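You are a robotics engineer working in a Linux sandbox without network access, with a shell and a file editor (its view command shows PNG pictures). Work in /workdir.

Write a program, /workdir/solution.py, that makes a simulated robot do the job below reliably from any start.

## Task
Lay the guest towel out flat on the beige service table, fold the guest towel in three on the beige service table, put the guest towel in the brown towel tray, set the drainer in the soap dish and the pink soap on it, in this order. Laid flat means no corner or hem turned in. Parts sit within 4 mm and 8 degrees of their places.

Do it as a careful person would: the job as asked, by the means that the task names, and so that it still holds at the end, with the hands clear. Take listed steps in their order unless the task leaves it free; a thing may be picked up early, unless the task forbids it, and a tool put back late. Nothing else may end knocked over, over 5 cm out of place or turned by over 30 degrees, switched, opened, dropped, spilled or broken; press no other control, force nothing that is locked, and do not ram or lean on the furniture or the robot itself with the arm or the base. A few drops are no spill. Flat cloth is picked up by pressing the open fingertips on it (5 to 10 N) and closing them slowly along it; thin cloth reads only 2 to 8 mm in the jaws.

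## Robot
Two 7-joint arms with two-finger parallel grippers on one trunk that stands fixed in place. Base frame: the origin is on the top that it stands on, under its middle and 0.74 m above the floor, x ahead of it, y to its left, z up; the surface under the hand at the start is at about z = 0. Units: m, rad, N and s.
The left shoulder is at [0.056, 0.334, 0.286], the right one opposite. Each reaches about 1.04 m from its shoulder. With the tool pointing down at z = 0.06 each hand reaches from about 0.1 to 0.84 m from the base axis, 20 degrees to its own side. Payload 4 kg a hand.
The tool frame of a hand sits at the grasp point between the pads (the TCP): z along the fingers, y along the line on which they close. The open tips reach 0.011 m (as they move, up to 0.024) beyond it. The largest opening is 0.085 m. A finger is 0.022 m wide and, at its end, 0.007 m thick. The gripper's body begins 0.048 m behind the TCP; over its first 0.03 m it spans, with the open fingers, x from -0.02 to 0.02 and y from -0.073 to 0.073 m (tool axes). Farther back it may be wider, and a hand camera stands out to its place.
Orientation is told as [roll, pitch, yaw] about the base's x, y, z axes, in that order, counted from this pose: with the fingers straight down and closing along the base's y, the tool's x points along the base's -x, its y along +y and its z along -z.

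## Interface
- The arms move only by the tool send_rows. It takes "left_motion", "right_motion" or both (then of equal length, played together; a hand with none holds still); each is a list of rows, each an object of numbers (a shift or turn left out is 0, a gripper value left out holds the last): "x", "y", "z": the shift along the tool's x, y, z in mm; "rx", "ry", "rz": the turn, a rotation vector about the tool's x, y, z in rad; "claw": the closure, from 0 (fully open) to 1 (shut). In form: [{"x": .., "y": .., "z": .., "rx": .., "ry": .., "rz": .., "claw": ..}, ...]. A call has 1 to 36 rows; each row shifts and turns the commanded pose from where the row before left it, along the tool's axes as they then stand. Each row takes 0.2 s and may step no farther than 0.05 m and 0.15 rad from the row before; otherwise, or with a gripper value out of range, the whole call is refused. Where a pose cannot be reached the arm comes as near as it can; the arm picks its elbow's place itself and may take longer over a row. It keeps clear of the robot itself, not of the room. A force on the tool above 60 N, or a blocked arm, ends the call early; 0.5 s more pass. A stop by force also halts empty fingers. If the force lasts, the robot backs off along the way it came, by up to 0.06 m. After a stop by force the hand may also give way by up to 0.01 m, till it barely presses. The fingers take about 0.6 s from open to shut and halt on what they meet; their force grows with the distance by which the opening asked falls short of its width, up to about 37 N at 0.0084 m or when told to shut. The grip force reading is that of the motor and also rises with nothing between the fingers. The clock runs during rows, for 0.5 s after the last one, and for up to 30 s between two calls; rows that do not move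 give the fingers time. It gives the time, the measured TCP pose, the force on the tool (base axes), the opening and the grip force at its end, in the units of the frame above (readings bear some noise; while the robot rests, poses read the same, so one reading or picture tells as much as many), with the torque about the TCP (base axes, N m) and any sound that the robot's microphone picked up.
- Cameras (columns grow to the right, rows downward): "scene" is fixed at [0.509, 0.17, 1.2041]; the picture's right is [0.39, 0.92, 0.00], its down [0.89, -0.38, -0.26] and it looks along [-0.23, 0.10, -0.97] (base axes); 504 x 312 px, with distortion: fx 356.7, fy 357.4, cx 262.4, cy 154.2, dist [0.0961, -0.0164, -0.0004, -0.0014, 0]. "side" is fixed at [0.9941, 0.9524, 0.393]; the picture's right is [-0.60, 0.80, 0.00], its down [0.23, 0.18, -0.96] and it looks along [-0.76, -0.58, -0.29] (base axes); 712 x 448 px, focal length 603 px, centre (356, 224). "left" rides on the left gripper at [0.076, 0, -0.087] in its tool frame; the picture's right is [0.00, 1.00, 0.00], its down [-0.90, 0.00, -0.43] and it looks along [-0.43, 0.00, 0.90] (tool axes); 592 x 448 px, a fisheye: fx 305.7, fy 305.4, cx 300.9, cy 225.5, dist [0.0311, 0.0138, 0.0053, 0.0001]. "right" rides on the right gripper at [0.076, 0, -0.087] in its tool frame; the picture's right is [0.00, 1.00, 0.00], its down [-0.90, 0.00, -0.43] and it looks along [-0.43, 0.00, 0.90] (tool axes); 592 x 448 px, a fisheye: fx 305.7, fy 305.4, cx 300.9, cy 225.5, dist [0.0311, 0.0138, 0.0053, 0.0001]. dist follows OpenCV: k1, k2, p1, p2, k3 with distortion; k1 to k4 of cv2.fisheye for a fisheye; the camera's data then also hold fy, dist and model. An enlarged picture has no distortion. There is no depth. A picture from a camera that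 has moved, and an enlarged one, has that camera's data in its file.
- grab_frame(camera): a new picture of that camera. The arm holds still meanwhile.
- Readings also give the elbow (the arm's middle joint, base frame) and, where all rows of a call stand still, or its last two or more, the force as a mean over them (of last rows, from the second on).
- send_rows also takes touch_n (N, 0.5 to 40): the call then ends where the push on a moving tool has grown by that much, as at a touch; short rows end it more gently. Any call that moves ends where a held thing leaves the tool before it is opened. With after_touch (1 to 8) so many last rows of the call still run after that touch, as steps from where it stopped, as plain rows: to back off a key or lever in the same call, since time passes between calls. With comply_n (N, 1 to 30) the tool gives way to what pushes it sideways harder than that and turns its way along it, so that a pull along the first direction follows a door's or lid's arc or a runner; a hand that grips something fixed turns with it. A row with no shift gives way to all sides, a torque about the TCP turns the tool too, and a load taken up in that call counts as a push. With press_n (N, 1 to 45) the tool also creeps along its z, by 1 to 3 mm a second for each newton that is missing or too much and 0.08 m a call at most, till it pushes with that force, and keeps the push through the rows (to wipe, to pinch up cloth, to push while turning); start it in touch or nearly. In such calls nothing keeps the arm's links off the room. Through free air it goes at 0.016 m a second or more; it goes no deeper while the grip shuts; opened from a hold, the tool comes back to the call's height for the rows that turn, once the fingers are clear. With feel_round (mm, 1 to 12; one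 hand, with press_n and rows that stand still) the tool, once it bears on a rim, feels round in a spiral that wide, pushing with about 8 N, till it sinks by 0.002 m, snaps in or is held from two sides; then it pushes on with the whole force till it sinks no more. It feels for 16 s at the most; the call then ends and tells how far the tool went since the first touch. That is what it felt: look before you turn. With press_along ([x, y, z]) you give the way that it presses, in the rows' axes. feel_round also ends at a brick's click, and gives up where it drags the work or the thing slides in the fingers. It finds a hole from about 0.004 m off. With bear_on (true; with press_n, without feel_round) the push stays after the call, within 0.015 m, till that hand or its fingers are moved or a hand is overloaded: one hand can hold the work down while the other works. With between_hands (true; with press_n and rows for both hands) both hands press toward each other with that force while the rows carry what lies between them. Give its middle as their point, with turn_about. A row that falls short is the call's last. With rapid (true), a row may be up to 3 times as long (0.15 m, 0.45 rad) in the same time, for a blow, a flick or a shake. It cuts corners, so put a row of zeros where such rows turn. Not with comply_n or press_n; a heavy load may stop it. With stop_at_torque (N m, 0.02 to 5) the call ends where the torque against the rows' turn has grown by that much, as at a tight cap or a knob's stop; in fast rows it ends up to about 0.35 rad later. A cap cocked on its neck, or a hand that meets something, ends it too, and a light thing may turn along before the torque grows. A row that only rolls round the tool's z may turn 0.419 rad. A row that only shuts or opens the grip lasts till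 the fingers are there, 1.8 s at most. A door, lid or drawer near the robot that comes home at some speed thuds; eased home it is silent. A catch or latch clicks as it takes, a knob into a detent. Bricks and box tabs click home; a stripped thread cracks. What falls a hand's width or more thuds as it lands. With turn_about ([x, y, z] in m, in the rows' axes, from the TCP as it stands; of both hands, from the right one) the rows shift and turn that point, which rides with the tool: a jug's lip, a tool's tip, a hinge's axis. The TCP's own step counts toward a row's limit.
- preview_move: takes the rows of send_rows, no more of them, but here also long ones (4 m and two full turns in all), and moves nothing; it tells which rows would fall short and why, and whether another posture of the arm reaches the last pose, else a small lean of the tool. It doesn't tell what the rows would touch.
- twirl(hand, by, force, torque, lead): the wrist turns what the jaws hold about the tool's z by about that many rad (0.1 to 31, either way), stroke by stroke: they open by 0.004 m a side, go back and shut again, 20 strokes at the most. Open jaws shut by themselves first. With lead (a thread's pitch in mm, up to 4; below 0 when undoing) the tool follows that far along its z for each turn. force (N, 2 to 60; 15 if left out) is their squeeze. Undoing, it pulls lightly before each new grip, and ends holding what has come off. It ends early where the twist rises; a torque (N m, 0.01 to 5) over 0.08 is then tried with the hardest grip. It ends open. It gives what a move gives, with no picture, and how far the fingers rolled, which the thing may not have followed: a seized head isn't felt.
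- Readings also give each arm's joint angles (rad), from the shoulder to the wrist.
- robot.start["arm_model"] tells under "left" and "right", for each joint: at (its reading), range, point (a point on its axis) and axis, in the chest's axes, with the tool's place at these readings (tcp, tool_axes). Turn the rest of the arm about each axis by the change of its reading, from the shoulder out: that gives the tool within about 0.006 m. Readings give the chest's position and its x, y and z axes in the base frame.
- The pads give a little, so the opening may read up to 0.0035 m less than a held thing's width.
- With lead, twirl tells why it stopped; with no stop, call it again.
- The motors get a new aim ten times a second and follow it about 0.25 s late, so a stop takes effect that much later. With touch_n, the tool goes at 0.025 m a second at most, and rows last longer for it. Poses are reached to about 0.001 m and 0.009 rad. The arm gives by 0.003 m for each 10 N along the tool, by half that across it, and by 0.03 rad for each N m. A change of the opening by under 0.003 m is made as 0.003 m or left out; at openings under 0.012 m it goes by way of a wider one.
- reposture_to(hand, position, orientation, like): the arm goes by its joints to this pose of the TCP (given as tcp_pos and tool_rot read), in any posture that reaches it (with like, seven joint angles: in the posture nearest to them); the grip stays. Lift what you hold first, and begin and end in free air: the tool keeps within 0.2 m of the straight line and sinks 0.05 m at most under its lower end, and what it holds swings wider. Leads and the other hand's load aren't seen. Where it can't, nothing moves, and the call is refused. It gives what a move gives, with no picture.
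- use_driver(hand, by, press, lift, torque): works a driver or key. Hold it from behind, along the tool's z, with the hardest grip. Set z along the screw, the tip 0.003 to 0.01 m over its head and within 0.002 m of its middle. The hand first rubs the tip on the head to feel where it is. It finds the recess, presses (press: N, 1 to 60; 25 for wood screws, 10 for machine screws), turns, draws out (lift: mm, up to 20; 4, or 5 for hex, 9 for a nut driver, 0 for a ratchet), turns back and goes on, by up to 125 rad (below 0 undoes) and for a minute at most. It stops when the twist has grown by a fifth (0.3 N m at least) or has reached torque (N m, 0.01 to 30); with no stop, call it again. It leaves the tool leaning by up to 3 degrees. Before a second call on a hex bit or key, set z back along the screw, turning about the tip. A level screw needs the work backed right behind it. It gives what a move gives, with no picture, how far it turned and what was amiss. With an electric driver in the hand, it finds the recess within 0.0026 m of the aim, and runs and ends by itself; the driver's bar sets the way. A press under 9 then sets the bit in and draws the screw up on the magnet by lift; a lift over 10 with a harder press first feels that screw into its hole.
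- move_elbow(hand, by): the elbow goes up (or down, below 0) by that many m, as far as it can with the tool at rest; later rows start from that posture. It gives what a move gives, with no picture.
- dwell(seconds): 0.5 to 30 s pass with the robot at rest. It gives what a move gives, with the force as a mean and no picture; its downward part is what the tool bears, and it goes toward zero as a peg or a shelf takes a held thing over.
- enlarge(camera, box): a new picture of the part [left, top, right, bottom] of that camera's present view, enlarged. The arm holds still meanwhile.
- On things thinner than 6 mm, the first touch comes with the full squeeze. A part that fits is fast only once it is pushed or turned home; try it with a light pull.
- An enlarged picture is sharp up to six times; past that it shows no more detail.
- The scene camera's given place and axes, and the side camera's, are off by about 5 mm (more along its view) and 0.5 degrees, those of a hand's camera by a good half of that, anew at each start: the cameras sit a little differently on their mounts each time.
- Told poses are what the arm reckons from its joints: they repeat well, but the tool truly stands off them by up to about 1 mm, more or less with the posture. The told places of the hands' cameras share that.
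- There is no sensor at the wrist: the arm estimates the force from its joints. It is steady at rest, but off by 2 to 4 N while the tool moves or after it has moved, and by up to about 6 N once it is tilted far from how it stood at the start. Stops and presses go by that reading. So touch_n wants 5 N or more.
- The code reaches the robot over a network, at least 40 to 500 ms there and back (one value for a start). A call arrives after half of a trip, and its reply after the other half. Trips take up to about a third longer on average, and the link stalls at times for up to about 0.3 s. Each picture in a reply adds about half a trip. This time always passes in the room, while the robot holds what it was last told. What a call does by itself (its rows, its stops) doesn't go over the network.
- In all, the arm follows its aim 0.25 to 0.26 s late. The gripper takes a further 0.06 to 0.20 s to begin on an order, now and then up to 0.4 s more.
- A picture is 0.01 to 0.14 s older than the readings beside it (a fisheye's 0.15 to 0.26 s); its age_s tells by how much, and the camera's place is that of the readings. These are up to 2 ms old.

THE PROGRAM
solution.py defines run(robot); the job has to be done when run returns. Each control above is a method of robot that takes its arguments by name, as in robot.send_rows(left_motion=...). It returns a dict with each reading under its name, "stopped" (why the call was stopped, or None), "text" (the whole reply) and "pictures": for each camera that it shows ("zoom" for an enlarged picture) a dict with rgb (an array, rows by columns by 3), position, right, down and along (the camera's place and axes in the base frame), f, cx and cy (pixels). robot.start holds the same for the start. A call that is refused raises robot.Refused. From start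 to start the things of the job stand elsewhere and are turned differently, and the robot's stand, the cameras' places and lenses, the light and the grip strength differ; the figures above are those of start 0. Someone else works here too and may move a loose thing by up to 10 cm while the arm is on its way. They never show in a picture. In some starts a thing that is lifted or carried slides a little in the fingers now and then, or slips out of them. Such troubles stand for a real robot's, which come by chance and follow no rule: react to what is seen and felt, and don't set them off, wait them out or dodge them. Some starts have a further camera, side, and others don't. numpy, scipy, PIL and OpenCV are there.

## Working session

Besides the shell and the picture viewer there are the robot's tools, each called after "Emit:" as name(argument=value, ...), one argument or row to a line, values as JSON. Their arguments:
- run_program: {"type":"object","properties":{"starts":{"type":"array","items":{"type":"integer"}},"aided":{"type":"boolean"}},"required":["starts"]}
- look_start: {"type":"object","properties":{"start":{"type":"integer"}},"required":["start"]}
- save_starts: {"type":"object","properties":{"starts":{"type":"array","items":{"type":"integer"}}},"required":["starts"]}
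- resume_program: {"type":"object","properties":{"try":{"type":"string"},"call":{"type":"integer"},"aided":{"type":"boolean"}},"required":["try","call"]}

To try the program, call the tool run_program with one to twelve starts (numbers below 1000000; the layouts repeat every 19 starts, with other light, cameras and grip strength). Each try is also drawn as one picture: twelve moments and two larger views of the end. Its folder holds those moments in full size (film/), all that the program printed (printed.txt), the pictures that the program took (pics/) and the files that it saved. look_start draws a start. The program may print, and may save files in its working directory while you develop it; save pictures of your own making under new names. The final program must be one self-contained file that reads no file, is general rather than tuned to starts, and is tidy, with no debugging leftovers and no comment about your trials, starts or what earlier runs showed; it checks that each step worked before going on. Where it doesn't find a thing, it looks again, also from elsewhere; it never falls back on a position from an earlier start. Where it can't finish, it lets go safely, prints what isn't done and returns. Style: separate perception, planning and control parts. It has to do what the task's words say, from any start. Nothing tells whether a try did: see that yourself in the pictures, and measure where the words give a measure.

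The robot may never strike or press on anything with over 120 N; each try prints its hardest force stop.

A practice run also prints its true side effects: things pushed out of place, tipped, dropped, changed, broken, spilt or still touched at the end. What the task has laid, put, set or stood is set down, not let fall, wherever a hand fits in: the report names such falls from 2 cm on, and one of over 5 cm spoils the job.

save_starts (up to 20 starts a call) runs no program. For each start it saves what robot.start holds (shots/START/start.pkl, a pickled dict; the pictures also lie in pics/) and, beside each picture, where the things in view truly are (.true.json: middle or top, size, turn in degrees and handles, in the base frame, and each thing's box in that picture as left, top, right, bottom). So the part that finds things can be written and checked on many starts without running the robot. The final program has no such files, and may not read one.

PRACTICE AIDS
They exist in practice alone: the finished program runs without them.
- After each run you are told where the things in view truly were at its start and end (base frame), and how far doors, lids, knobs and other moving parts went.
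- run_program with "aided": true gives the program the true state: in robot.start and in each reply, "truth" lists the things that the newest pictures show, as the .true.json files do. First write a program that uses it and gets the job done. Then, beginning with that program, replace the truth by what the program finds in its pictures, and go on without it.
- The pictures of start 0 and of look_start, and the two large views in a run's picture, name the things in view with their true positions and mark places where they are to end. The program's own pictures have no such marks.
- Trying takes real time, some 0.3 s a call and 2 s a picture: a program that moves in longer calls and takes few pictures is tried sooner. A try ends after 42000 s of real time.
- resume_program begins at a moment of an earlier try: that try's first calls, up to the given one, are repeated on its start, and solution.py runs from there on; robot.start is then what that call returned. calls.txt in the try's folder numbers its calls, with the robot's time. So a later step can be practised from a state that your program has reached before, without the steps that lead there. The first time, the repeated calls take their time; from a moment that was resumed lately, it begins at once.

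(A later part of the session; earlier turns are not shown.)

```bash
cd /workdir; cat src/00_head.py src/12_towel.py src/22_table.py
```

```text
"""Lay out, fold and stow the guest towel, then stack the drainer and the soap in the dish.

Parts: geometry, perception (pictures to places), planning (places to hand paths),
control (hand paths to robot calls) and the job, which runs and checks the steps.
Units are m, rad and N, in the base frame.
"""
import contextlib
import itertools
import math
from dataclasses import dataclass, replace

import cv2
import numpy as np
from scipy import ndimage, optimize
from scipy.spatial import ConvexHull, cKDTree
from scipy.spatial.transform import Rotation

HANDS = ("left", "right")
BASES = {"left": np.array([0.06, 0.33]), "right": np.array([0.06, -0.33])}
OPEN = 0.085

# Length, width and height of the things.
TOWEL_LENGTH, TOWEL_WIDTH = 0.45, 0.27
SIZES = {
    "tub": (0.26, 0.135, 0.065),
    "towel tray": (0.35, 0.23, 0.022),
    "soap tray": (0.26, 0.14, 0.012),
    "dish": (0.11, 0.07, 0.016),
    "drainer": (0.097, 0.057, 0.02),
    "soap": (0.066, 0.042, 0.022),
}
STANDING, SMALL = ("tub", "towel tray", "soap tray"), ("dish", "drainer", "soap")
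TRAY_FLOOR, DISH_DEPTH = 0.004, 0.011


class Setback(Exception):
    """A step did not go as planned; the job looks again and tries anew."""


# ======================================================================================
# Geometry
# ======================================================================================

# A hand's pose is a vector: the place of its shut fingertips, yaw, lean and the gap between the
# pads. The lean is the level direction in which the fingers point, scaled by their tilt.
XY, Z, YAW, LEAN, GAP = slice(0, 2), 2, 3, slice(4, 6), 6
FINGERS_DOWN = np.diag([-1.0, 1.0, -1.0])
TCP_TO_TIP = 0.0245


def heading(angle):
    return np.stack([np.cos(angle), np.sin(angle)], -1)


def bearing(vector):
    return np.arctan2(vector[..., 1], vector[..., 0])


def norm(vector):
    return np.linalg.norm(vector, axis=-1)


def unit(vector):
    return vector / np.maximum(norm(vector), 1e-9)[..., None]


def normal(vector):
    return np.stack([-vector[..., 1], vector[..., 0]], -1)


def turned(vector, angle):
    angle = np.asarray(angle)[..., None]
    return np.cos(angle) * vector + np.sin(angle) * normal(vector)


def cross(a, b):
    return a[..., 0] * b[..., 1] - a[..., 1] * b[..., 0]


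def nearest_turn(angle, reference, period=math.pi):
    """The angle, shifted by whole periods to lie nearest to the reference."""
    return angle + period * np.round((reference - angle) / period)


def at_height(xy, z):
    xy = np.asarray(xy, float)
    return np.stack(np.broadcast_arrays(xy[..., 0], xy[..., 1], z), -1)


def turn_matrices(rotation_vectors):
    flat = Rotation.from_rotvec(np.reshape(rotation_vectors, (-1, 3))).as_matrix()
    return flat.reshape(np.shape(rotation_vectors)[:-1] + (3, 3))


def pose(xy, z, yaw, gap, lean=(0.0, 0.0)):
    xy, lean = np.asarray(xy, float), np.asarray(lean, float)
    parts = xy[..., 0], xy[..., 1], z, yaw, lean[..., 0], lean[..., 1], gap
    return np.stack(np.broadcast_arrays(*parts), -1).astype(float)


def altered(poses, shift=(0.0, 0.0), rise=0.0, turn=0.0, z=None, gap=None):
    """A copy of the poses, shifted and turned, or with another height or gap."""
    return pose(poses[..., XY] + shift, poses[..., Z] + rise if z is None else z,
                poses[..., YAW] + turn, poses[..., GAP] if gap is None else gap, poses[..., LEAN])


def tool_axes(poses):
    """The tool's x, y and z axes, as columns."""
    lean = turn_matrices(at_height(-normal(poses[..., LEAN]), 0.0))
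    return lean @ turn_matrices(poses[..., YAW, None] * [0, 0, 1]) @ FINGERS_DOWN


def tip_rise(gap):
    """How far the fingertips draw back as they swing open on their links."""
    return 0.0569 - np.sqrt(0.05715 ** 2 - (gap / 2 - 0.0053) ** 2)


@dataclass(frozen=True)
class Box:
    """An upright box; its length lies along the angle."""
    centre: np.ndarray
    angle: float
    length: float
    width: float
    top: float = 0.0

    def world(self, local):
        along = heading(self.angle)
        return self.centre + np.asarray(local) @ np.array([along, normal(along)])

    def local(self, xy):
        along = heading(self.angle)
        return (np.asarray(xy)[..., :2] - self.centre) @ np.array([along, normal(along)]).T

    def corners(self, margin=0.0):
        half = np.array([self.length, self.width]) / 2 + margin
        return self.world(half * [(1, 1), (-1, 1), (-1, -1), (1, -1)])

    def distance(self, xy):
        """Level distance from the outline, below zero inside."""
        out = np.abs(self.local(xy)) - (self.length / 2, self.width / 2)
        return norm(np.maximum(out, 0)) + np.minimum(out.max(-1), 0)


def rim_walls(box, thickness=0.004):
    """The four walls of an open box."""
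    corners = box.corners(-thickness / 2)
    return [Box((a + b) / 2, bearing(b - a), norm(b - a), thickness, box.top)
            for a, b in zip(corners, np.roll(corners, -1, 0))]


def ring(corners, step=0.02):
    """Points all along the sides of a polygon."""
    corners = np.asarray(corners, float)
    sides = zip(corners, np.roll(corners, -1, 0))
    return np.vstack([np.linspace(a, b, max(1, math.ceil(norm(b - a) / step)), endpoint=False)
                      for a, b in sides])


# ======================================================================================
# Perception: the towel
# ======================================================================================

CLOTH_THICKNESS, HEAP_IN_TUB, PARCEL_IN_TRAY = 0.005, 0.045, 0.019


def square(size):
    return np.ones((size, size), np.uint8)


def cloth_mask(rgb, zoom):
    """The teal pixels, whatever their brightness, out to where the colour has half faded."""
    red, green, blue = cv2.split(cv2.resize(cv2.GaussianBlur(rgb, (0, 0), 0.7), None, fx=zoom, fy=zoom))
    tint = green - red
    teal = ((blue - green < 0.5 * tint) & (tint > 0.11 * (green + red + 12))).astype(np.uint8)
    teal = cv2.morphologyEx(teal, cv2.MORPH_OPEN, square(5))
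    strong = 2 * tint > cv2.dilate(tint, square(13)) + cv2.erode(tint, square(13))
    return cv2.erode(teal, square(5)) | (cv2.dilate(teal, square(7)) & strong)


@dataclass(frozen=True)
class Tip:
    """A pointed place of an outline, with the directions of the two edges that leave it."""
    index: int
    place: np.ndarray
    ahead: np.ndarray
    behind: np.ndarray
    bluntness: float
    waviness: float

    @property
    def angle(self):
        return math.acos(np.clip(self.ahead @ self.behind, -1, 1))

    @property
    def inward(self):
        return unit(self.ahead + self.behind)

    @property
    def crispness(self):
        """From 0 to 1: how much it looks like a corner that lies flat and alone."""
        flaws = [(self.angle - math.pi / 2) / 0.22, max(self.bluntness - 0.004, 0) / 0.002,
                 max(self.waviness - 0.0008, 0) / 0.0006]
        return math.exp(-np.square(flaws).sum() / 2)


class Outline:
    """The towel's silhouette on a level plane: a point every millimetre, anticlockwise."""

    def __init__(self, points, z, view):
        self.points, self.z, self.view = points, z, view
        self.seen = view.shows(at_height(points, z))
        self.polygon = points.astype(np.float32)
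        self.area = cv2.contourArea(self.polygon)
        self.centre = points.mean(0)
        centre, sides, degrees = cv2.minAreaRect(self.polygon)
        self.box = Box(np.array(centre), math.radians(degrees + 90 * (sides[1] > sides[0])), max(sides), min(sides))

    @classmethod
    def find(cls, view, z):
        """The outline of the largest patch of cloth in a view, or None."""
        zoom = 2
        patches = cv2.findContours(cloth_mask(view.rgb, zoom), cv2.RETR_EXTERNAL, cv2.CHAIN_APPROX_NONE)[0]
        patch = max(patches, key=cv2.contourArea, default=None)
        if patch is None or cv2.contourArea(patch) < 1000:
            return None
        pixels = ndimage.gaussian_filter1d((patch[:, 0] + 0.5) / zoom - 0.5, 2.5, axis=0, mode="wrap")
        points = view.on_plane(pixels, z)
        if cross(points, np.roll(points, -1, 0)).sum() < 0:
            points = points[::-1]
        points = np.vstack([points, points[:1]])
        run = np.r_[0, np.cumsum(norm(np.diff(points, axis=0)))]
        points = np.stack([np.interp(np.arange(0, run[-1], 0.001), run, axis) for axis in points.T], -1)
        return cls(points, z, view) if len(points) > 200 else None

    def depth(self, xy):
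        """How far a point lies inside the outline."""
        return cv2.pointPolygonTest(self.polygon, (float(xy[0]), float(xy[1])), True)

    def stretch(self, first, last):
        """The points from one index on to another."""
        return self.points[(first + np.arange((last - first) % len(self.points) + 1)) % len(self.points)]

    def tips(self):
        back, on = self.points - np.roll(self.points, 22, 0), np.roll(self.points, -22, 0) - self.points
        turn = np.arctan2(cross(back, on), (back * on).sum(-1))
        tips = []
        for i in np.flatnonzero((turn > 0.6) & (turn == ndimage.maximum_filter1d(turn, 41, mode="wrap"))):
            edges = self.stretch(i + 8, i + 42), self.stretch(i - 42, i - 8)[::-1]
            (a, ahead), (b, behind) = lines = [fit_line(edge) for edge in edges]
            place = meeting(a, ahead, b, behind)
            bluntness = norm(self.points - place).min()
            waviness = max(np.abs(cross(way, edge - point)).max() for edge, (point, way) in zip(edges, lines))
            tips.append(Tip(i, place if bluntness < 0.006 else self.points[i], ahead, behind, bluntness, waviness))
        return tips

    def is_flat(self):
        """Whether it is the whole rectangle, with no corner or hem turned in."""
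        tips = self.tips()
        if len(tips) < 4 or self.area < 0.955 * TOWEL_LENGTH * TOWEL_WIDTH:
            return False
        corners = [min(tips, key=lambda tip: norm(tip.place - corner)) for corner in self.box.corners()]
        places = np.array([tip.place for tip in corners])
        sides = norm(places - np.roll(places, -1, 0)) / ([TOWEL_LENGTH, TOWEL_WIDTH] * 2)
        crisp = all(abs(tip.angle - math.pi / 2) < 0.28 and tip.bluntness < 0.0065 for tip in corners)
        return crisp and 0.95 < sides.min() and sides.max() < 1.08

    def rectangle(self, angle):
        """The rectangle that its edges follow, with the length about along an angle."""
        frame = Box(self.box.centre, nearest_turn(self.box.angle, angle, math.pi / 2), 0.0, 0.0)
        low, high = np.percentile(frame.local(self.points), (8, 92), axis=0)
        return Box(frame.world((low + high) / 2), frame.angle, *(high - low))

    def end_corners(self, inward):
        """The two corners, anticlockwise, of the end from which an angle points into the towel."""
        places = np.array([tip.place for tip in self.tips()]).reshape(-1, 2)
        return [min(places[norm(places - corner) < 0.025], key=lambda place: norm(place - corner), default=corner)
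                for corner in self.rectangle(inward).corners()[1:3]]

    def flap_length(self, inward):
        """How far the nearest dark line of a hem lies from the fold; None where no line shows."""
        box = self.rectangle(inward)
        along = np.arange(0.03 - box.length / 2, box.length / 2 - 0.02, 0.001)
        across = np.arange(0.012 - box.width / 2, box.width / 2 - 0.012, 0.004)
        grid = at_height(box.world(np.stack(np.meshgrid(along, across), -1)), 2 * CLOTH_THICKNESS)
        logs = np.log(cv2.GaussianBlur(self.view.rgb[..., 1:].mean(-1), (0, 0), 0.7) + 6)
        lines = ndimage.gaussian_filter(self.view.sample(logs, grid), (1, 2), order=(0, 2))
        lines = np.clip(lines / (np.median(np.abs(lines), 1, keepdims=True) + 1e-9), -3, 6)
        length, searched = None, len(along)
        while searched > 10:
            path, strength = strongest_seam(lines[:, :searched])
            if strength < 3:
                break
            length, searched = along[min(path)] + box.length / 2, min(path) - 10
        return length

    def shift_to(self, view, near, reach=0.07):
        """The shift that lays the part near a place on what a later view shows, or None if none does."""
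        later = Outline.find(view, self.z)
        if later is None or not later.seen.any():
            return None
        if self.depth(near) > 0.035:
            return np.zeros(2) if later.depth(near) > 0.015 else None
        part = self.points[::4][norm(self.points[::4] - near) < reach]
        shifts = (np.indices((31, 31)).reshape(2, -1).T - 15) * 0.0015
        gaps = cKDTree(later.points[later.seen]).query(part + shifts[:, None], distance_upper_bound=0.02)[0]
        costs = np.minimum(gaps, 0.008).mean(1) + 0.03 * norm(shifts)
        return shifts[costs.argmin()] if costs.min() < 0.005 else None


def strongest_seam(values):
    """The columns of the unbroken path down through the rows with the highest mean, and that mean."""
    totals = [values[0]]
    for row in values[1:]:
        totals.append(row + ndimage.grey_dilation(totals[-1], structure=[-1.0, 0.0, -1.0]))
    path = [totals[-1].argmax()]
    for row in totals[-2::-1]:
        steps = np.abs(np.arange(len(row)) - path[-1])
        path.append(np.where(steps <= 1, row - steps, -np.inf).argmax())
    return path, totals[-1].max() / len(values)


def fit_line(points):
    """A point on the best straight line, and its direction from the first point to the last."""
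    middle = points.mean(0)
    direction = np.linalg.svd(points - middle, full_matrices=False)[2][0]
    return middle, direction * math.copysign(1, direction @ (points[-1] - points[0]))


def meeting(a, a_direction, b, b_direction):
    return a + a_direction * cross(b - a, b_direction) / (cross(a_direction, b_direction) or 1e-9)


# ======================================================================================
# Planning: where the towel can lie, and where to take hold of it
# ======================================================================================

class Table:
    """The free part of the table top, between the robot and the things that stand on it."""
    CELL = 0.005

    def __init__(self, boxes):
        posts = [*BASES.values(), np.zeros(2)]
        corners = np.vstack([box.corners() for box in boxes] + posts)
        self.origin = corners.min(0) - 0.08
        counts = ((corners.max(0) + 0.08 - self.origin) / self.CELL).astype(int)
        self.cells = self.origin + self.CELL * np.moveaxis(np.indices(counts), 0, -1)
        hull = ConvexHull(corners).equations
        self.rooms = np.min([0.025 - (self.cells @ hull[:, :2].T + hull[:, 2]).max(-1)]
                            + [box.distance(self.cells) for box in boxes]
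                            + [norm(self.cells - post) - 0.05 for post in posts], 0)

    def room(self, xy):
        """The distance to the nearest thing or to the end of the known top."""
        index = np.rint((xy - self.origin) / self.CELL).astype(int)
        return self.rooms[np.clip(index[..., 0], 0, self.rooms.shape[0] - 1),
                          np.clip(index[..., 1], 0, self.rooms.shape[1] - 1)]

    def least_room(self, shape, origins, angles):
        """The room round and inside a shape, for each origin and angle."""
        middle = np.mean(shape, 0)
        points = np.vstack([ring(middle + scale * (shape - middle), step)
                            for scale, step in ((1, 0.04), (0.7, 0.06), (0.3, 0.08))])
        return self.room(origins[:, None] + turned(points, np.reshape(angles, (-1, 1)))).min(1)

    def places(self, shape, angles, each, count, wanted):
        """A spread of the roomiest origins and angles for a shape."""
        origins, found = self.cells[::2, ::2][self.rooms[::2, ::2] > 0], []
        for angle in angles:
            rooms = self.least_room(shape, origins, angle)
            for rank in range(each):
                best = rooms.argmax()
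                found.append((*origins[best], angle, crowding(rooms[best], wanted) + 0.03 * rank))
                rooms[norm(origins - origins[best]) < 0.035] = -1.0
        found = np.array(sorted(found, key=lambda place: place[3])[:count])
        return found[:, :2], found[:, 2]


def crowding(room, wanted):
    return np.maximum(1 - room / wanted, 0) ** 2 + np.maximum(-room / 0.02, 0) ** 2


DRAG = 0.04
CORNER_GAP, CORNER_DEPTH, CORNER_INSET = 0.05, 0.02, 0.02
PARCEL_GAP, PARCEL_DEPTH, PARCEL_TILT = 0.06, 0.025, 0.15
GATHERED = CORNER_DEPTH + CORNER_GAP / 2
DIAGONAL = math.hypot(TOWEL_LENGTH, TOWEL_WIDTH)
SPANS = np.array([TOWEL_WIDTH, TOWEL_LENGTH, DIAGONAL]) - 2 * CORNER_INSET


@dataclass(frozen=True)
class Grip:
    """A pinch on the cloth. The fingers close across the direction `along`.

    The cloth lies to the left of that direction (side 1), to its right (-1) or on both sides (0).
    A tilt to the left sets the right finger lower.
    """
    spot: np.ndarray
    along: float
    side: int = 0
    gap: float = CORNER_GAP
    tilt: float = 0.0


@dataclass(frozen=True)
class Hold:
    """A way to hold the towel up: the grips, how far apart they end and how far the cloth hangs."""
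    grips: tuple
    span: float
    hang: float
    neat: bool = False
    pile: float = 0.025
    drag: float = DRAG
    drop: float = 0.012

    @property
    def slack(self):
        return self.span > 0 and not self.neat

    @property
    def footprint(self):
        """The ground that the cloth sweeps, from the middle of the grips, dragged along x."""
        half = max(self.span / 2 + CORNER_INSET, 0.07)
        back = half if self.span < SPANS[1] + 0.03 else 0.14
        reach = -self.hang - self.drag
        return np.array([(GATHERED, half), (reach, back), (reach, -back), (GATHERED, -half)])


ONE_HANDED = Hold((), 0.0, DIAGONAL - 0.05, drop=0.02)


def hang_for(span):
    """How far the towel hangs from two corners that are taut at this distance."""
    return np.interp(span, SPANS + (0.03, -0.02, 0), (TOWEL_LENGTH, TOWEL_WIDTH, TOWEL_WIDTH)) - GATHERED


def corner_grip(corner, along, side):
    return Grip(corner + CORNER_INSET * along + side * CORNER_DEPTH * normal(along), bearing(along), side)


def edge_grips(first, second):
    """Grips near two corners that follow each other anticlockwise, closing across their edge."""
    along = unit(second - first)
    return corner_grip(first, along, 1), corner_grip(second, -along, -1)


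def tip_grip(tip, towards):
    """A grip on a tip, across the edge that leads towards a place; a narrow tip is taken whole."""
    if tip.angle < math.radians(68):
        return Grip(tip.place + 0.025 * tip.inward, bearing(tip.inward))
    along, side = max((tip.ahead, 1), (tip.behind, -1), key=lambda edge: edge[0] @ (towards - tip.place))
    spot = tip.place + CORNER_DEPTH / math.sin(min(tip.angle, 2.0) / 2) * tip.inward
    return Grip(spot, bearing(along), side)


def hem_likeness(outline, first, second):
    """From 0 to 1: how much the outline between two tips looks like one whole hem."""
    line = second.place - first.place
    bow = cross(unit(line), outline.stretch(first.index, second.index) - first.place)
    short = min((side - norm(line) for side in (TOWEL_WIDTH, TOWEL_LENGTH)), key=abs)
    flaws = [short / (0.025 if short > 0 else 0.015), bow.min() / 0.02, bow.max() / 0.025]
    return math.exp(-np.square(flaws).sum() / 2)


def corner_chance(tip, last_held):
    """The chance that a tip is a corner of the towel. What hung lowest ends up far from the hands."""
    chance = np.interp(math.degrees(tip.angle), (70, 100, 125), (0.45, 0.3, 0.05))
    if len(last_held):
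        chance *= np.interp(norm(last_held - tip.place).min(), (0.12, 0.25), (1.0, 1.5))
    return chance + (0.95 - chance) * tip.crispness


def pair_holds(outline, last_held):
    """Holds by two tips, the most promising first."""
    rated = []
    for first, second in itertools.permutations(outline.tips(), 2):
        hem = hem_likeness(outline, first, second)
        if hem < 0.1 and (first.index > second.index or hem_likeness(outline, second, first) >= 0.1):
            continue
        if hem > 0.4 and min(first.angle, second.angle) > math.radians(68):
            grips = edge_grips(first.place, second.place)
        else:
            grips = tip_grip(first, second.place), tip_grip(second, first.place)
        apart = norm(grips[0].spot - grips[1].spot)
        if apart < 0.15:
            continue
        promise = corner_chance(first, last_held) * corner_chance(second, last_held) * (1 + 3 * hem)
        if len(last_held) == 2:
            was_diagonal = norm(last_held[0] - last_held[1]) > SPANS[1] + 0.03
            held_again = sum(norm(last_held - grip.spot).min() < 0.05 for grip in grips)
            promise *= (0.25 if was_diagonal else 1.0, 1.0, 0.1)[held_again]
        if apart > SPANS[1] + 0.02:
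            promise *= 0.7 if outline.area < 0.6 * TOWEL_LENGTH * TOWEL_WIDTH else 0.02
        span = max(apart, SPANS[min(np.searchsorted(SPANS, apart - 0.015), 2)])
        if hem > 0.7 and min(first.crispness, second.crispness) > 0.4:
            rated.append((promise, Hold(grips, apart, hang_for(apart), neat=True)))
        else:
            rated.append((promise, Hold(grips, span, hang_for(span))))
        for turns in ((1, 0), (0, 1), (1, 1)):
            crosswise = tuple(replace(grip, along=grip.along + turn * (grip.side or 1) * math.pi / 2, side=0)
                              for grip, turn in zip(grips, turns))
            rated.append((0.6 * promise, Hold(crosswise, span, hang_for(span))))
    return [hold for _, hold in sorted(rated, key=lambda pair: -pair[0])]


def tip_holds(outline, last_held):
    """Holds by one tip, the likeliest corner first."""
    tips = sorted(outline.tips(), key=lambda tip: -corner_chance(tip, last_held))
    return [replace(ONE_HANDED, grips=(tip_grip(tip, outline.centre),)) for tip in tips]


def bunch_holds(outline, middle, angle):
    """Holds by a wide pinch into the heap, along a line and nearer to its ends if that can be."""
    spots = [middle + offset * heading(angle) for offset in (0.05, -0.05, 0.025, -0.025, 0.0)]
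    return [Hold((Grip(spot, angle + math.pi / 2, gap=0.07),), 0.0, 0.38, pile=0.05, drop=0.035)
            for spot in spots if outline.depth(spot) > 0.015]


def fold_edge_hold(outline, inward):
    """A hold on the half folded towel by the ends of its fold."""
    grips = edge_grips(*outline.end_corners(inward))
    return Hold(grips, norm(grips[0].spot - grips[1].spot), outline.rectangle(inward).length - GATHERED, neat=True)


def parcel_hold(outline, inward):
    """A hold on the folded towel by the middle of one end; the lower, outer finger sweeps up all layers."""
    first, second = outline.end_corners(inward)
    along = unit(second - first)
    grip = Grip((first + second) / 2 + PARCEL_DEPTH * normal(along), bearing(along), 1, PARCEL_GAP, PARCEL_TILT)
    return Hold((grip,), 0.0, TOWEL_WIDTH - GATHERED, neat=True, pile=0.035, drag=0.01, drop=0.025)
```

```bash
cd /workdir; cat src/24_planner.py src/30_control.py; cat dev/dbg.py; cat tools/ends.py tools/seq.py
```

```text
# ======================================================================================
# Planning: hand paths
# ======================================================================================

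HOVER = 0.10
VIEW_LINE, CLOSE_VIEW = -0.29, 0.19
LAYING_ARC = (0.0, 1.0), (0.25, 0.88), (0.5, 0.68), (0.8, 0.36)
FOLD_ARCH, FOLD_HEIGHT, FOLD_GAP, FOLD_SWEEP = 0.06, 0.022, 0.025, 0.035
FOLD_TILTS, SIDE_LEANS, FURTHER_IN = (0.5, 0.35, 0.2), (0.0, 0.3, -0.3, 0.5, -0.5), (0.0, 0.015)
GRIP_DEPTH = {"drainer": 0.013, "soap": 0.017}
FINGER_ROOM, CARRY_ROOM = 0.008, 0.011


def rest_pose(hand):
    out = heading(0.3 if hand == "left" else -0.3)
    return pose(BASES[hand] + 0.37 * out, 0.30, bearing(out) + math.pi, OPEN, 0.3 * out)


def variants(*counts):
    return np.indices(counts).reshape(len(counts), -1)


def low_pose(hand, xy, z, yaw, gap, tilt=np.zeros(2)):
    """A pose near the table; to reach it the hand leans only so that both tips stay level."""
    return pose(xy, z, yaw, gap, least_lean(hand, xy, z, heading(yaw), tilt))


def grip_pose(hand, spot, along, gap, flipped, tilt=np.zeros(2)):
    """The pose for a grip, with the hand turned one way round or the other."""
    yaw = nearest_turn(along, easy_yaw(hand, spot) - math.pi / 2) + math.pi * flipped
    return low_pose(hand, spot, CLOTH_THICKNESS, yaw, gap, tilt)


def viewing_pose(point, height, yaw, lean):
    """The pose whose camera sees a point from that height above it, just ahead of the fingers."""
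    axes = tool_axes(pose(point[XY], 0.0, yaw, OPEN, lean))
    sight = axes @ CAMERA_AXES.T @ [0.0, VIEW_LINE, 1.0]
    tip = point + sight * (height / sight[..., Z])[..., None] - axes @ CAMERA_PLACE
    return pose(tip[..., XY], tip[..., Z], yaw, OPEN, lean)


def moved_with(poses, before, after):
    """The poses, carried along by a box that goes to another one's place."""
    turn = nearest_turn(after.angle - before.angle, 0.0)
    return pose(after.centre + turned(poses[..., XY] - before.centre, turn), poses[..., Z] + after.top - before.top,
                poses[..., YAW] + turn, poses[..., GAP], turned(poses[..., LEAN], turn))


def turn_across(drags, line, other_way):
    """The turn that sets a line across the drag, the short way round or the other."""
    turn = nearest_turn(drags + math.pi / 2 - line, 0.0)
    return turn - other_way * math.pi * np.where(turn < 0, -1, 1)


def release_stage(carries, gap=CORNER_GAP, sweep=0.0):
    ends = {hand: altered(path[-1], gap=gap) for hand, path in carries.items()}
    return stage(**{hand: [end, altered(end, sweep), altered(end, sweep, z=HOVER)] for hand, end in ends.items()})


def laying_stages(held, twists, hold, ends, drags, turn, floor=0.0, shares=(0.0, 0.25, 0.5, 0.75, 1.0)):
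    """From the held poses: hang the towel up, turn it, pull it taut and drag it out to the ends."""
    way, middle = heading(drags), np.mean([poses[..., XY] for poses in held.values()], 0)
    top = min(max(hold.hang, 0.4 * hold.slack) + hold.pile + 0.03, 0.53)
    starts, hoists, pulls, carries = ends - (hold.hang + hold.drag) * way, {}, {}, {}
    for (hand, now), twist in zip(held.items(), twists):
        arm, yaw = now[..., XY] - middle, now[..., YAW] + turn + twist
        hoists[hand] = [air_pose(hand, middle + share * (starts - middle) + turned(arm, share * turn), top,
                                 now[..., YAW] + share * turn + twist, 0.0) for share in shares]
        out = unit(turned(arm, turn))
        pulls[hand] = [air_pose(hand, starts + out * (SPANS[2] / 2 + 0.005), top, yaw, 0.0)]
        end = ends + out * hold.span / 2
        carries[hand] = [air_pose(hand, end - ((1 - along) * hold.hang + hold.drag) * way,
                                  floor + up * hold.hang + 0.025, yaw, 0.0) for along, up in LAYING_ARC]
        carries[hand] += [low_pose(hand, end - hold.drag * way, floor + hold.drop + 0.03, yaw, 0.0),
                          low_pose(hand, end, floor + hold.drop, yaw, 0.0)]
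    stages = {"hoist": stage(**hoists)}
    if hold.slack:
        stages["pull"] = stage(**pulls)
    return {**stages, "carry": stage(**carries), "release": release_stage(carries)}


def shifted_plan(plan, shifts):
    """The plan with each hand's path shifted, up to where the towel is hoisted."""
    early = itertools.takewhile(lambda name: name != "hoist", plan)
    return {**plan, **{name: {hand: altered(plan[name][hand], shifts[hand]) for hand in shifts} for name in early}}


class Planner:
    """Makes candidate paths and picks the best. A plan maps its stages to each hand's waypoints."""

    def __init__(self, hands, things):
        self.hands, self.things = hands, things
        self.arms = {hand: Arm(hands.robot.start, hand) for hand in HANDS}
        self.rest_joints = {hand: self.arms[hand].follow(np.array([[-0.3, -0.08, 0, 1.9, 0, 1.0, 0]]),
                                                         rest_pose(hand)[None], 12)[0][0] for hand in HANDS}

    def walls(self):
        return [wall for name in ("tub", "towel tray") if name in self.things for wall in rim_walls(self.things[name])]

    def solids(self):
        """What the hands keep clear of; the soap tray counts as full."""
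        full = TRAY_FLOOR + SIZES["soap"][2]
        return self.walls() + [replace(box, top=full) for name, box in self.things.items() if name == "soap tray"]

    def rate(self, stages, count, solids=None, from_rest=False):
        """Each candidate's cost; infinite where it can't be played."""
        joints = self.rest_joints if from_rest else {hand: self.hands.joints(hand) for hand in HANDS}
        poses = {hand: rest_pose(hand) for hand in HANDS} if from_rest else self.hands.aim
        rehearsal = Rehearsal(self.arms, joints, poses, self.solids() if solids is None else solids, count)
        for paths in stages.values():
            rehearsal.play(paths)
        costs = np.full(count, np.inf)
        costs[rehearsal.alive] = rehearsal.costs()
        return costs

    def choose(self, options, solids=None):
        """The cheapest plan among batches of candidates with their extra costs, or None."""
        best, least = None, np.inf
        for stages, extra in options:
            costs = self.rate(stages, len(extra), solids) + extra
            i = costs.argmin()
            if costs[i] < least:
                least = costs[i]
                best = {name: {hand: path[i % len(path)] for hand, path in paths.items()}
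                        for name, paths in stages.items()}
        return best

    def approach(self, targets):
        """Rise, then go to the targets; a hand without one goes to rest."""
        return stage(**{hand: [altered(now, z=max(now[Z], HOVER)), targets.get(hand, rest_pose(hand))]
                        for hand, now in self.hands.aim.items()})

    def retreat(self):
        return self.choose([({"approach": self.approach({})}, np.zeros(1))])

    def _looking(self, hand, poses):
        return {"approach": self.approach({hand: poses}), "camera": stage(**{hand: [poses]})}

    def look(self, points):
        """A pose from which one hand's camera sees as many of the points as it can."""
        middle = at_height((points.min(0) + points.max(0)) / 2, 0.0)
        turn, tilt, height = variants(11, 4, 6)
        options = []
        for hand in HANDS:
            lean = 0.2 * tilt[:, None] * unit(middle[XY] - BASES[hand])
            poses = viewing_pose(middle, 0.30 + 0.07 * height, easy_yaw(hand, middle[XY]) + 0.35 * (turn - 5), lean)
            axes = tool_axes(poses)
            camera = poses[:, :3] + axes @ CAMERA_PLACE
            local = (at_height(points, 0.0) - camera[:, None]) @ axes @ CAMERA_AXES.T
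            flat = unit(local[..., :2]) * np.arctan2(norm(local[..., :2]), local[..., 2])[..., None]
            seen = clear_of_fingers(flat[..., 0], flat[..., 1] + 0.02) & (flat[..., 1] > -0.68) & (norm(flat) < 0.88)
            extra = 15 * (1 - seen.mean(1)) + 0.08 * height + 2 * norm(unit(camera - middle)[:, XY]) ** 2
            keep = np.argsort(extra)[:120]
            options.append((self._looking(hand, poses[keep]), extra[keep]))
        return self.choose(options)

    def close_look(self, hand, box, yaw):
        """A pose from which the hand's camera sees a small thing from close above, at about that yaw."""
        turn, tilt = variants(5, 4)
        lean = 0.15 * tilt[:, None] * unit(box.centre - BASES[hand])
        poses = viewing_pose(at_height(box.centre, box.top), CLOSE_VIEW, yaw + 0.3 * (turn - 2), lean)
        return self.choose([(self._looking(hand, poses), 0.3 * np.abs(turn - 2) + 0.6 * tilt)])

    def transfer(self, hand, name, goal):
        """Grip a small thing by two sides, carry it low over the others and set it down as the goal stands."""
        thing, others = self.things[name], [self.things[other] for other in SMALL if other != name]
        side, tilt, offset, high = variants(4, 5, 3, 2)
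        yaw = nearest_turn(thing.angle + side * math.pi / 2, easy_yaw(hand, thing.centre), 2 * math.pi)
        span = np.where(side % 2, thing.length, thing.width)
        spot = thing.centre + 0.012 * (offset - 1)[:, None] * heading(yaw)
        fingers = np.array([spot + x * heading(yaw) + sign * (span / 2 + y)[:, None] * normal(heading(yaw))
                            for x in (-0.012, 0.0, 0.012) for y in np.linspace(0, 2 * FINGER_ROOM, 5)
                            for sign in (1, -1)])
        floor = np.max([box.top * (box.distance(fingers) < 0).any(0)
                        for box in others + rim_walls(self.things["soap tray"])], 0)
        lifted = np.maximum(floor + 0.002 - tip_rise(span) - (thing.top - GRIP_DEPTH[name]), 0)
        grip = pose(spot, thing.top - GRIP_DEPTH[name] + lifted, yaw, np.minimum(span + 2 * FINGER_ROOM, OPEN),
                    0.15 * (tilt - 2)[:, None] * heading(yaw))
        held = altered(grip, gap=span)
        put = moved_with(held, thing, goal)
        bottom = max(thing.top - SIZES[name][2], *(box.top for box in others)) + CARRY_ROOM + 0.04 * high
        level = grip[:, Z] + bottom - (thing.top - SIZES[name][2])
        free = altered(put, gap=np.minimum(span + 1.5 * FINGER_ROOM, OPEN))
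        over = altered(grip, z=thing.top + 0.02, gap=OPEN)
        stages = {
            "approach": self.approach({hand: altered(over, z=HOVER)}),
            "over": stage(**{hand: [over]}),
            "descend": stage(**{hand: [altered(grip, z=thing.top + 0.004)]}),
            "touch": stage(**{hand: [grip]}),
            "grip": stage(**{hand: [held]}),
            "carry": stage(**{hand: [altered(held, z=level), altered(put, z=level), altered(put, rise=CARRY_ROOM)]}),
            "put": stage(**{hand: [put]}),
            "release": stage(**{hand: [free, altered(free, z=HOVER)]}),
        }
        extra = 300 * lifted + side % 2 + 0.5 * np.abs(tilt - 2) + 0.7 * np.abs(offset - 1) + 6 * high
        extra[(span > OPEN - 0.012) | (GRIP_DEPTH[name] - lifted - tip_rise(span) < 0.004)] = np.inf
        return self.choose([(stages, extra)], self.walls())


class ClothPlanner:
    """The plans that lay out, fold and carry the towel."""

    def __init__(self, planner):
        self.planner, self.things = planner, planner.things
        self._layout = self._flat = None

    def table(self):
        return Table([self.things[name] for name in STANDING])

    def _pinching(self, pinches, pile=0.025):
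        """The stages that bring the hands down on the cloth and lift it a little."""
        hovers = {hand: altered(pinch, z=HOVER + pile - 0.025, gap=OPEN) for hand, pinch in pinches.items()}
        return {
            "approach": self.planner.approach(hovers),
            "descend": stage(**{h: [altered(p, z=pile + 0.04), altered(p, z=pile)] for h, p in pinches.items()}),
            "touch": stage(**{h: [p] for h, p in pinches.items()}),
            "shut": stage(**{h: [altered(p, gap=0.03), altered(p, gap=0.0)] for h, p in pinches.items()}),
            "lift": stage(**{h: [altered(p, z=pile + 0.02, gap=0.0)] for h, p in pinches.items()}),
        }

    def _folds(self, spots, inward, reach, height, tilts, leans):
        """For a batch of hems, the ways to carry their gripped spots over; the variants of a hem lie together."""
        hem, tilt, lean, *flips = variants(len(inward), len(tilts), len(leans), 2, 2)
        way, tilt = heading(inward[hem]), np.array(tilts)[tilt]
        lean = np.array(leans)[lean, None] * normal(way)
        for hands in itertools.permutations(HANDS):
            pinches, carries = {}, {}
            for hand, spot, flipped in zip(hands, spots, flips):
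                pinch = pinches[hand] = grip_pose(hand, spot[hem], inward[hem] + math.pi / 2, CORNER_GAP, flipped, lean)
                carries[hand] = [
                    low_pose(hand, spot[hem] + way * (reach - 2 * GATHERED) * (1 - math.cos(math.pi * share)) / 2,
                             height * share + FOLD_ARCH * math.sin(math.pi * share), pinch[:, YAW], 0.0,
                             lean - share * tilt[:, None] * way) for share in (0.15, 0.3, 0.5, 0.7, 0.85, 1.0)]
            stages = {**self._pinching(pinches), "lift": stage(**{hand: path[:1] for hand, path in carries.items()}),
                      "carry": stage(**carries), "release": release_stage(carries, FOLD_GAP, FOLD_SWEEP * way)}
            yield stages, 16 * (max(tilts) - tilt) ** 2 + 2.5 * norm(lean)

    def fold(self, grips, reach, layers):
        """Carry a hem that far over the towel. The hands tilt so that it slides off them without curling."""
        inward = np.array([grips[0].along + grips[0].side * math.pi / 2])
        height = FOLD_HEIGHT + (layers - 1) * CLOTH_THICKNESS
        options = []
        for insets in itertools.product(FURTHER_IN, repeat=2):
            spots = [(grip.spot + inset * heading(grip.along))[None] for grip, inset in zip(grips, insets)]
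            options += [(stages, extra + 150 * sum(insets))
                        for stages, extra in self._folds(spots, inward, reach, height, FOLD_TILTS, SIDE_LEANS)]
        return self.planner.choose(options)

    def _folding_costs(self, centres, inward, length):
        """How awkward it is to fold one end of a towel of this length that lies at these places."""
        spots = [centres + turned(np.array([CORNER_DEPTH - length / 2, side * SPANS[0] / 2]), inward)
                 for side in (1, -1)]
        costs, reach = [], 2 * TOWEL_LENGTH / 3
        for stages, extra in self._folds(spots, inward, reach, FOLD_HEIGHT, FOLD_TILTS[1:2], SIDE_LEANS[:3]):
            stages["approach"] = {hand: path[:, 1:] for hand, path in stages["approach"].items()}
            costs.append(self.planner.rate(stages, len(extra), from_rest=True) + extra)
        return np.minimum(np.min(costs, 0).reshape(len(inward), -1).min(1), 6.0)

    def flat_places(self):
        """Middles and angles at which the towel can lie flat and be folded, with a cost."""
        layout = np.vstack([self.things[name].corners() for name in STANDING])
< truncated lines 264-355 >
...rn np.array(self.reading[hand + "_tcp_pos"]) - TCP_TO_TIP * self._turn(hand)[:, 2]

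    def joints(self, hand):
        return np.array(self.reading[hand + "_joint angles"])

    def opening(self, hand):
        return self.reading[hand + "_opening"]

    def holds(self, hand):
        return self.aim[hand][GAP] < self.opening(hand) - 0.001

    def _measured(self, hand, near_yaw, gap):
        turn = self._turn(hand)
        lean = unit(-turn[:2, 2]) * math.acos(min(1.0, turn[2, 2]))
        upright = turn_matrices(at_height(normal(lean), 0.0)) @ turn
        yaw = nearest_turn(bearing(upright[:2, 0]), near_yaw, 2 * math.pi)
        return pose(self.place(hand)[XY], self.place(hand)[Z], yaw, gap, lean)

    def _aim_at_measured(self, hands):
        for hand in hands:
            self.aim[hand] = self._measured(hand, self.aim[hand][YAW], self.aim[hand][GAP])

    def _call(self, name, **arguments):
        try:
            reply = getattr(self.robot, name)(**arguments)
        except self.robot.Refused as refusal:
            raise Setback(f"{name} was refused: {refusal}") from None
        if "left_tcp_pos" in reply:
            self.reading = reply
        return reply

    @staticmethod
    def _row(start, end):
        axes, end_axes = tool_axes(start), tool_axes(end)
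        shift = 1000 * axes.T @ ((end - start)[:3] - TCP_TO_TIP * (end_axes - axes)[:, 2])
        turn = Rotation.from_matrix(axes.T @ end_axes).as_rotvec()
        row = dict(zip(("x", "y", "z", "rx", "ry", "rz"), map(float, np.r_[shift, turn])))
        if abs(end[GAP] - start[GAP]) > 1e-6:
            row["claw"] = float(np.clip(1 - end[GAP] / OPEN, 0, 1))
        return row

    def _send(self, rows, **options):
        """Rows are steps, so each call counts them from where the hands are measured to be."""
        motions = {hand + "_motion": list(map(self._row, [self.aim[hand], *poses], poses))
                   for hand, poses in rows.items()}
        reply = self._call("send_rows", **motions, **options)
        for hand, poses in rows.items():
            last = poses[-1] if not reply["stopped"] else poses[norm(poses[:, :3] - self.place(hand)).argmin()]
            self.aim[hand] = self._measured(hand, last[YAW], last[GAP])
        return reply

    def _rows(self, paths, step):
        paths = {hand: np.atleast_2d(path) for hand, path in paths.items()}
        rows, starts = {hand: [] for hand in paths}, self.aim
        for k in range(max(map(len, paths.values()))):
            ends = {hand: path[min(k, len(path) - 1)] for hand, path in paths.items()}
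            count = max(1, math.ceil(max(rows_between(starts[h], ends[h], step) for h in ends) - 0.03))
            for hand in ends:
                rows[hand] += list(np.linspace(starts[hand], ends[hand], count + 1)[1:])
            starts = ends
        return {hand: np.array(poses) for hand, poses in rows.items()}

    def move(self, paths, step=0.041):
        """Pass through the waypoints, both hands in step; go on while one still holds on."""
        rows = self._rows(paths, step)
        while True:
            part = {hand: poses[:36] for hand, poses in rows.items()}
            reply = self._send(part)
            misses = np.max([norm(part[h][:, :3] - self.place(h)) for h in part], 0)
            done = len(misses)
            if "left the tool" in (reply["stopped"] or ""):
                if not any(map(self.holds, part)):
                    raise Slip("the load slipped out of the fingers")
                done = misses.argmin() + 1
            elif reply["stopped"] or misses[-1] > 0.025:
                raise Setback(reply["stopped"] or "a hand fell short")
            if done >= max(map(len, rows.values())):
                return
            rows = self._rows({hand: poses[done:] for hand, poses in rows.items()}, 1.09 * step)

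    def feel(self, ends, force=6.0):
        """Go slowly towards the poses; tell whether a force ended it."""
        rows = {hand: poses[:36] for hand, poses in self._rows(ends, 0.005).items()}
        return bool(self._send(rows, touch_n=force)["stopped"])

    def pinch(self, hands, force=6.0, stages=2):
        """Shut the fingers while their tips keep pressing down."""
        shares = np.linspace(1, 0, stages + 1)[1:]
        rows = {hand: altered(self.aim[hand], gap=self.aim[hand][GAP] * shares) for hand in hands}
        reply = self._send(rows, press_n=force, press_along=[0, 0, 1])
        if reply["stopped"]:
            raise Setback(reply["stopped"])

    def tighten(self, hands):
        """Where the fingers have stalled with a weak grip, ease them and shut them once more."""
        for _ in range(3):
            weak = [hand for hand in hands if self.reading[hand + "_grasp_force"] < 12 and self.holds(hand)]
            if weak:
                self.set_gap(weak, 0.013)
                self.set_gap(weak, 0.0)

    def lower(self, hand, target):
        """Lower the hand till it or its load stands; returns how far above the target that is."""
        self.feel({hand: altered(target, rise=-0.01)})
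        return self.place(hand)[Z] - target[Z]

    def set_gap(self, hands, gap):
        self.move({hand: altered(self.aim[hand], gap=gap) for hand in hands})

    def reposture(self, hand, target, joints):
        axes = tool_axes(target)
        reply = self._call("reposture_to", hand=hand, like=list(map(float, joints)),
                           position=(target[:3] - TCP_TO_TIP * axes[:, 2]).tolist(),
                           orientation=Rotation.from_matrix(axes @ FINGERS_DOWN).as_euler("xyz").tolist())
        self.aim[hand] = altered(target, gap=self.aim[hand][GAP])
        if reply["stopped"] or norm(target[:3] - self.place(hand)) > 0.015:
            self._aim_at_measured([hand])
            raise Setback(reply["stopped"] or "the arm did not reach its posture")

    def picture(self, camera):
        return self._call("grab_frame", camera=camera)["pictures"][camera]


import os, time, json, pickle, traceback
np.set_printoptions(precision=3, suppress=True, linewidth=170)
T0 = time.time()
START = int(os.getcwd().split('start')[-1]) if 'start' in os.getcwd() else -1
TRUTH = {}
CALLS = [0]
LAST = {'C': np.zeros((4, 3))}
def log(*a):
    with open('log.txt', 'a') as f: print(*a, file=f)
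def keep(*a):
    with open('data.pkl', 'ab') as f: pickle.dump(a, f)
def note_truth(reply):
    T = reply.get('truth') or []
    for t in (T['things'] if isinstance(T, dict) else T): TRUTH[t['name']] = t
def hook(cls, name):
    def deco(f):
        old = getattr(cls, name)
        setattr(cls, name, lambda self, *a, **k: f(old, self, *a, **k))
    return deco
@hook(Hands, '_call')
def _(old, self, name, **kw):
    reply = old(self, name, **kw); CALLS[0] += 1; note_truth(reply); return reply
@hook(Job, '__init__')
def _(old, self, robot):
    note_truth(robot.start); old(self, robot); LAST['job'] = self
def true_boxes():
    out = {}
    for n, t in TRUTH.items():
        if n=='laundry tub': out['tub']=Box(np.array(t['centre'][:2]),math.radians(t['yaw']-90),0.26,0.135,0.065)
        if n=='towel tray': out['towel tray']=Box(np.array(t['top'][:2]),math.radians(t['yaw']-90),0.35,0.23,0.022)
        if n=='soap tray': out['soap tray']=Box(np.array(t['centre'][:2]),math.radians(t['yaw']),0.26,0.14,0.012)
        for a,b in (('soap dish','dish'),('soap drainer','drainer'),('guest soap','soap')):
            if n==a: out[b]=Box(np.array(t['centre'][:2]),math.radians(t['yaw']),*SIZES[b][:2],t.get('foot_top_z',[0,0.004+SIZES[b][2]])[1])
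    return out
def err(box, name):
    t = true_boxes().get(name)
    if t is None or box is None: return None
    return f"err mm {(box.centre-t.centre)*1e3} deg {math.degrees(nearest_turn(box.angle-t.angle,0)):.1f} top {(box.top-t.top)*1e3:.1f}"
def top_picture(view, centre, half=0.3, res=0.0015):
    n = int(2*half/res); X, Y = np.meshgrid(centre[0]+half-res*np.arange(n), centre[1]+half-res*np.arange(n), indexing='ij')
    im = view.sample(view.rgb, np.stack([X, Y, 0*X+0.005], -1))[..., ::-1].astype(np.uint8).copy()
    return im, lambda p: (int(round((centre[1]+half-p[1])/res)), int(round((centre[0]+half-p[0])/res)))
def save_top():
    cv2.imwrite(f"top_{LAST['n']:02d}.jpg", LAST['im'])
_find_box0 = find_box
def find_box(view, name, shape, reach):
    box, match = _find_box0(view, name, shape, reach)
    log(f"   find [{CALLS[0]}] {name} h {view.place[2]:.2f} match {match:.2f}", box.centre, err(box, name)); keep('find', CALLS[0], name, (shape.centre, shape.angle, shape.top), reach, dict(TRUTH))
    return box, match
@hook(Lookout, 'locate')
def _(old, self, name):
    b = old(self, name); log(f"LOCATE [{CALLS[0]}] {name}", b.centre, err(b, name)); return b
@hook(Lookout, 'inspect')
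def _(old, self, hand, name):
    b = old(self, hand, name); log(f"INSPECT [{CALLS[0]}] t={self.hands.reading['t']} {name}", err(b, name), self.camera_errors); return b
@hook(Lookout, 'see_towel')
def _(old, self, *a):
    o = old(self, *a); t = TRUTH.get('guest towel', {}); C = np.array(t.get('own_corners', np.zeros((4,3)))); LAST['C'] = C; W = LAST['job'].towel
    log(f"[{CALLS[0]}] t={self.hands.reading['t']} wall={time.time()-T0:.0f} folds {W.folds} area {o.area:.4f} box {o.box.length:.3f}x{o.box.width:.3f}", 'open', t.get('lies_open'), 'top', t.get('top_z'), 'sides', norm(C-np.roll(C,-1,0)), 'cz', C[:,2], 'FLAT' if o.is_flat() else '', {k: round(float(self.things[k].distance(o.points).min()), 3) for k in STANDING} if o.is_flat() else '')
    LAST['im'], LAST['px'] = top_picture(o.view, o.box.centre); LAST['n'] = LAST.get('n', -1)+1
    for k, c in enumerate(C):
        if t: cv2.circle(LAST['im'], LAST['px'](c), 3, (0,0,255), -1); cv2.putText(LAST['im'], str(k), LAST['px'](c+[0.005,-0.005,0]), 0, 0.45, (0,0,255), 1)
    cv2.putText(LAST['im'], f"s{START} #{CALLS[0]} f{W.folds} {t.get('lies_open','')} {o.box.length:.3f}x{o.box.width:.3f}", (4,16), 0, 0.55, (0,0,0), 2)
    keep('see', CALLS[0], LAST['n'], t, W.last_held, o.points, W.folds, W.inward)
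    if not W.folds:
        for tip in o.tips():
            cv2.putText(LAST['im'], f"{tip.crispness:.1f}"[1:], LAST['px'](tip.place-0.02*tip.inward+[-0.006,0.01]), 0, 0.5, (255,0,0), 2)
    save_top(); return o
@hook(TowelWork, '_is_neat')
def _(old, self, towel):
    r = old(self, towel); box = towel.rectangle(self.inward); flap = towel.flap_length(self.inward)
    log(f"     NEAT {r} folds {self.folds} L {box.length:.3f} W {box.width:.3f} dev {np.abs(box.distance(towel.points)).max():.3f} flap {flap} leeway {self.leeway} tray {self.things['towel tray'].distance(towel.points).max():.3f}")
    return r
@hook(TowelWork, '_take_hold')
def _(old, self, towel, plan):
    grips = [Grip(p[0, XY], p[0, YAW], gap=p[0, GAP]) for p in plan['touch'].values()]
    for x in grips: cv2.line(LAST['im'], LAST['px'](x.spot-x.gap/2*normal(heading(x.along))), LAST['px'](x.spot+x.gap/2*normal(heading(x.along))), (255,0,255) if 'pull' in plan else (0,255,255), 2)
    save_top(); log('     take', 'corner dist', [norm(LAST['C'][:, :2]-x.spot).min().round(3).item() for x in grips], {h[0]: (p[0,:6], plan['carry'][h][-1,:6]) for h, p in plan['touch'].items()})
    plan = old(self, towel, plan)
    log('     lifted', [(self.hands.opening(h), self.hands.reading[h+'_grasp_force']) for h in plan['touch']]); return plan
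for _name in ('_fold', '_spread', '_stow', '_bring_within_reach'):
    @hook(TowelWork, _name)
    def _(old, self, *a, _name=_name):
        log('  >', _name, f'[{CALLS[0]}]'); return old(self, *a)
@hook(SoapWork, '_transfer')
def _(old, self, name, place, **k):
    log('  > transfer', name, k, f'[{CALLS[0]}]'); old(self, name, place, **k)
@hook(SoapWork, '_grip')
def _(old, self, name, plan):
    h = self.hand; log('     grip plan', plan['touch'][h][0], 'put', plan['put'][h][0]); old(self, name, plan)
    log('     gripped', self.hands.opening(h), self.hands.reading[h+'_grasp_force'], (self.hands.place(h)-plan['touch'][h][0,:3])*1e3)
@hook(Hands, 'lower')
def _(old, self, hand, target):
    r = old(self, hand, target); log(f'     lower [{CALLS[0]}] {hand} {r:.4f}', self.reading['stopped'], self.reading[hand+'_wrist_force']); return r
@hook(Hands, 'pinch')
def _(old, self, hands, *a, **k):
    z = [round(float(self.place(h)[Z]),4) for h in hands]; t = self.reading['t']; old(self, hands, *a, **k)
    log(f'     pinch [{CALLS[0]}] touch z', *z, 'dt', round(self.reading['t']-t,1), [(float(self.place(h)[Z].round(4)), self.opening(h), self.reading[h+'_grasp_force']) for h in hands])
@hook(Hands, 'feel')
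def _(old, self, ends, *a, **k):
    d = norm(self.place('left')-self.place('right')); r = old(self, ends, *a, **k)
    if min(np.atleast_2d(p)[-1][Z] for p in ends.values()) > 0.1:
        log(f'     pull [{CALLS[0]}] {d:.3f} ->', norm(self.place('left')-self.place('right')).round(3), self.reading['stopped'], [(self.opening(h), self.reading[h+'_wrist_force']) for h in HANDS])
    return r
@hook(Hands, '_send')
def _(old, self, rows, **k):
    op = {h: (self.opening(h), self.reading[h+'_grasp_force']) for h in rows if self.aim[h][GAP] == 0 and rows[h][-1][GAP] > 0}
    if op: log(f'     release [{CALLS[0]}]', op)
    r = old(self, rows, **k); miss = max(norm(p[-1][:3]-self.place(h)) for h, p in rows.items())
    if not k and (r['stopped'] or miss > 0.012): log(f'     !! [{CALLS[0]}] miss {miss:.3f}', r['stopped'], {h: (p[-1], self.opening(h), self.reading[h+'_wrist_force']) for h, p in rows.items()}, r['text'][:700].replace('\n', ' | '))
    return r
@hook(Hands, 'tighten')
def _(old, self, hands):
    c = CALLS[0]; t = self.reading['t']; old(self, hands)
    if CALLS[0] > c: log('     tighten calls', CALLS[0]-c, 'dt', round(self.reading['t']-t,1), [(self.opening(h), self.reading[h+'_grasp_force']) for h in hands])
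@hook(Job, 'let_go')
def _(old, self):
    log(f'LETGO [{CALLS[0]}]', traceback.format_exc().strip().split('\n')[-1], {h: self.hands.opening(h) for h in HANDS}); old(self)
    B = true_boxes()
    if all(k in B for k in SMALL): log('  STATE', {a: ((B[a].centre-B[b].centre)*1e3, round(math.degrees(nearest_turn(B[a].angle-B[b].angle,0)),1), B[a].top) for a, b in (('drainer','dish'),('soap','drainer'))}, 'wall', round(time.time()-T0), 'cpu', round(time.process_time()))
import sys,glob,os; sys.path.insert(0,os.path.dirname(__file__))
from mont import *
D=sorted(glob.glob(f'/workdir/runs/{int(sys.argv[1]):03d}_*'),key=lambda d:int(d.split('start')[-1]))
ims=[cv2.imread(sorted(glob.glob(d+'/top_*.jpg'))[-1]) for d in D]
cv2.imwrite('/workdir/view/m.jpg',montage(ims,4,470),[1,90])
import sys,glob,os; sys.path.insert(0,os.path.dirname(__file__))
from mont import *
# seq.py run width start[:a:b] ...
ims=[]
for a in sys.argv[3:]:
    s,*r=a.split(':'); F=sorted(glob.glob(f'/workdir/runs/{int(sys.argv[1]):03d}_start{s}/top_*.jpg'))
    ims+=[cv2.imread(f) for f in (F[int(r[0]):int(r[1]) or None] if r else F)]
w=int(sys.argv[2]); cv2.imwrite('/workdir/view/m.jpg',montage(ims,1900//w,w),[1,88])
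```

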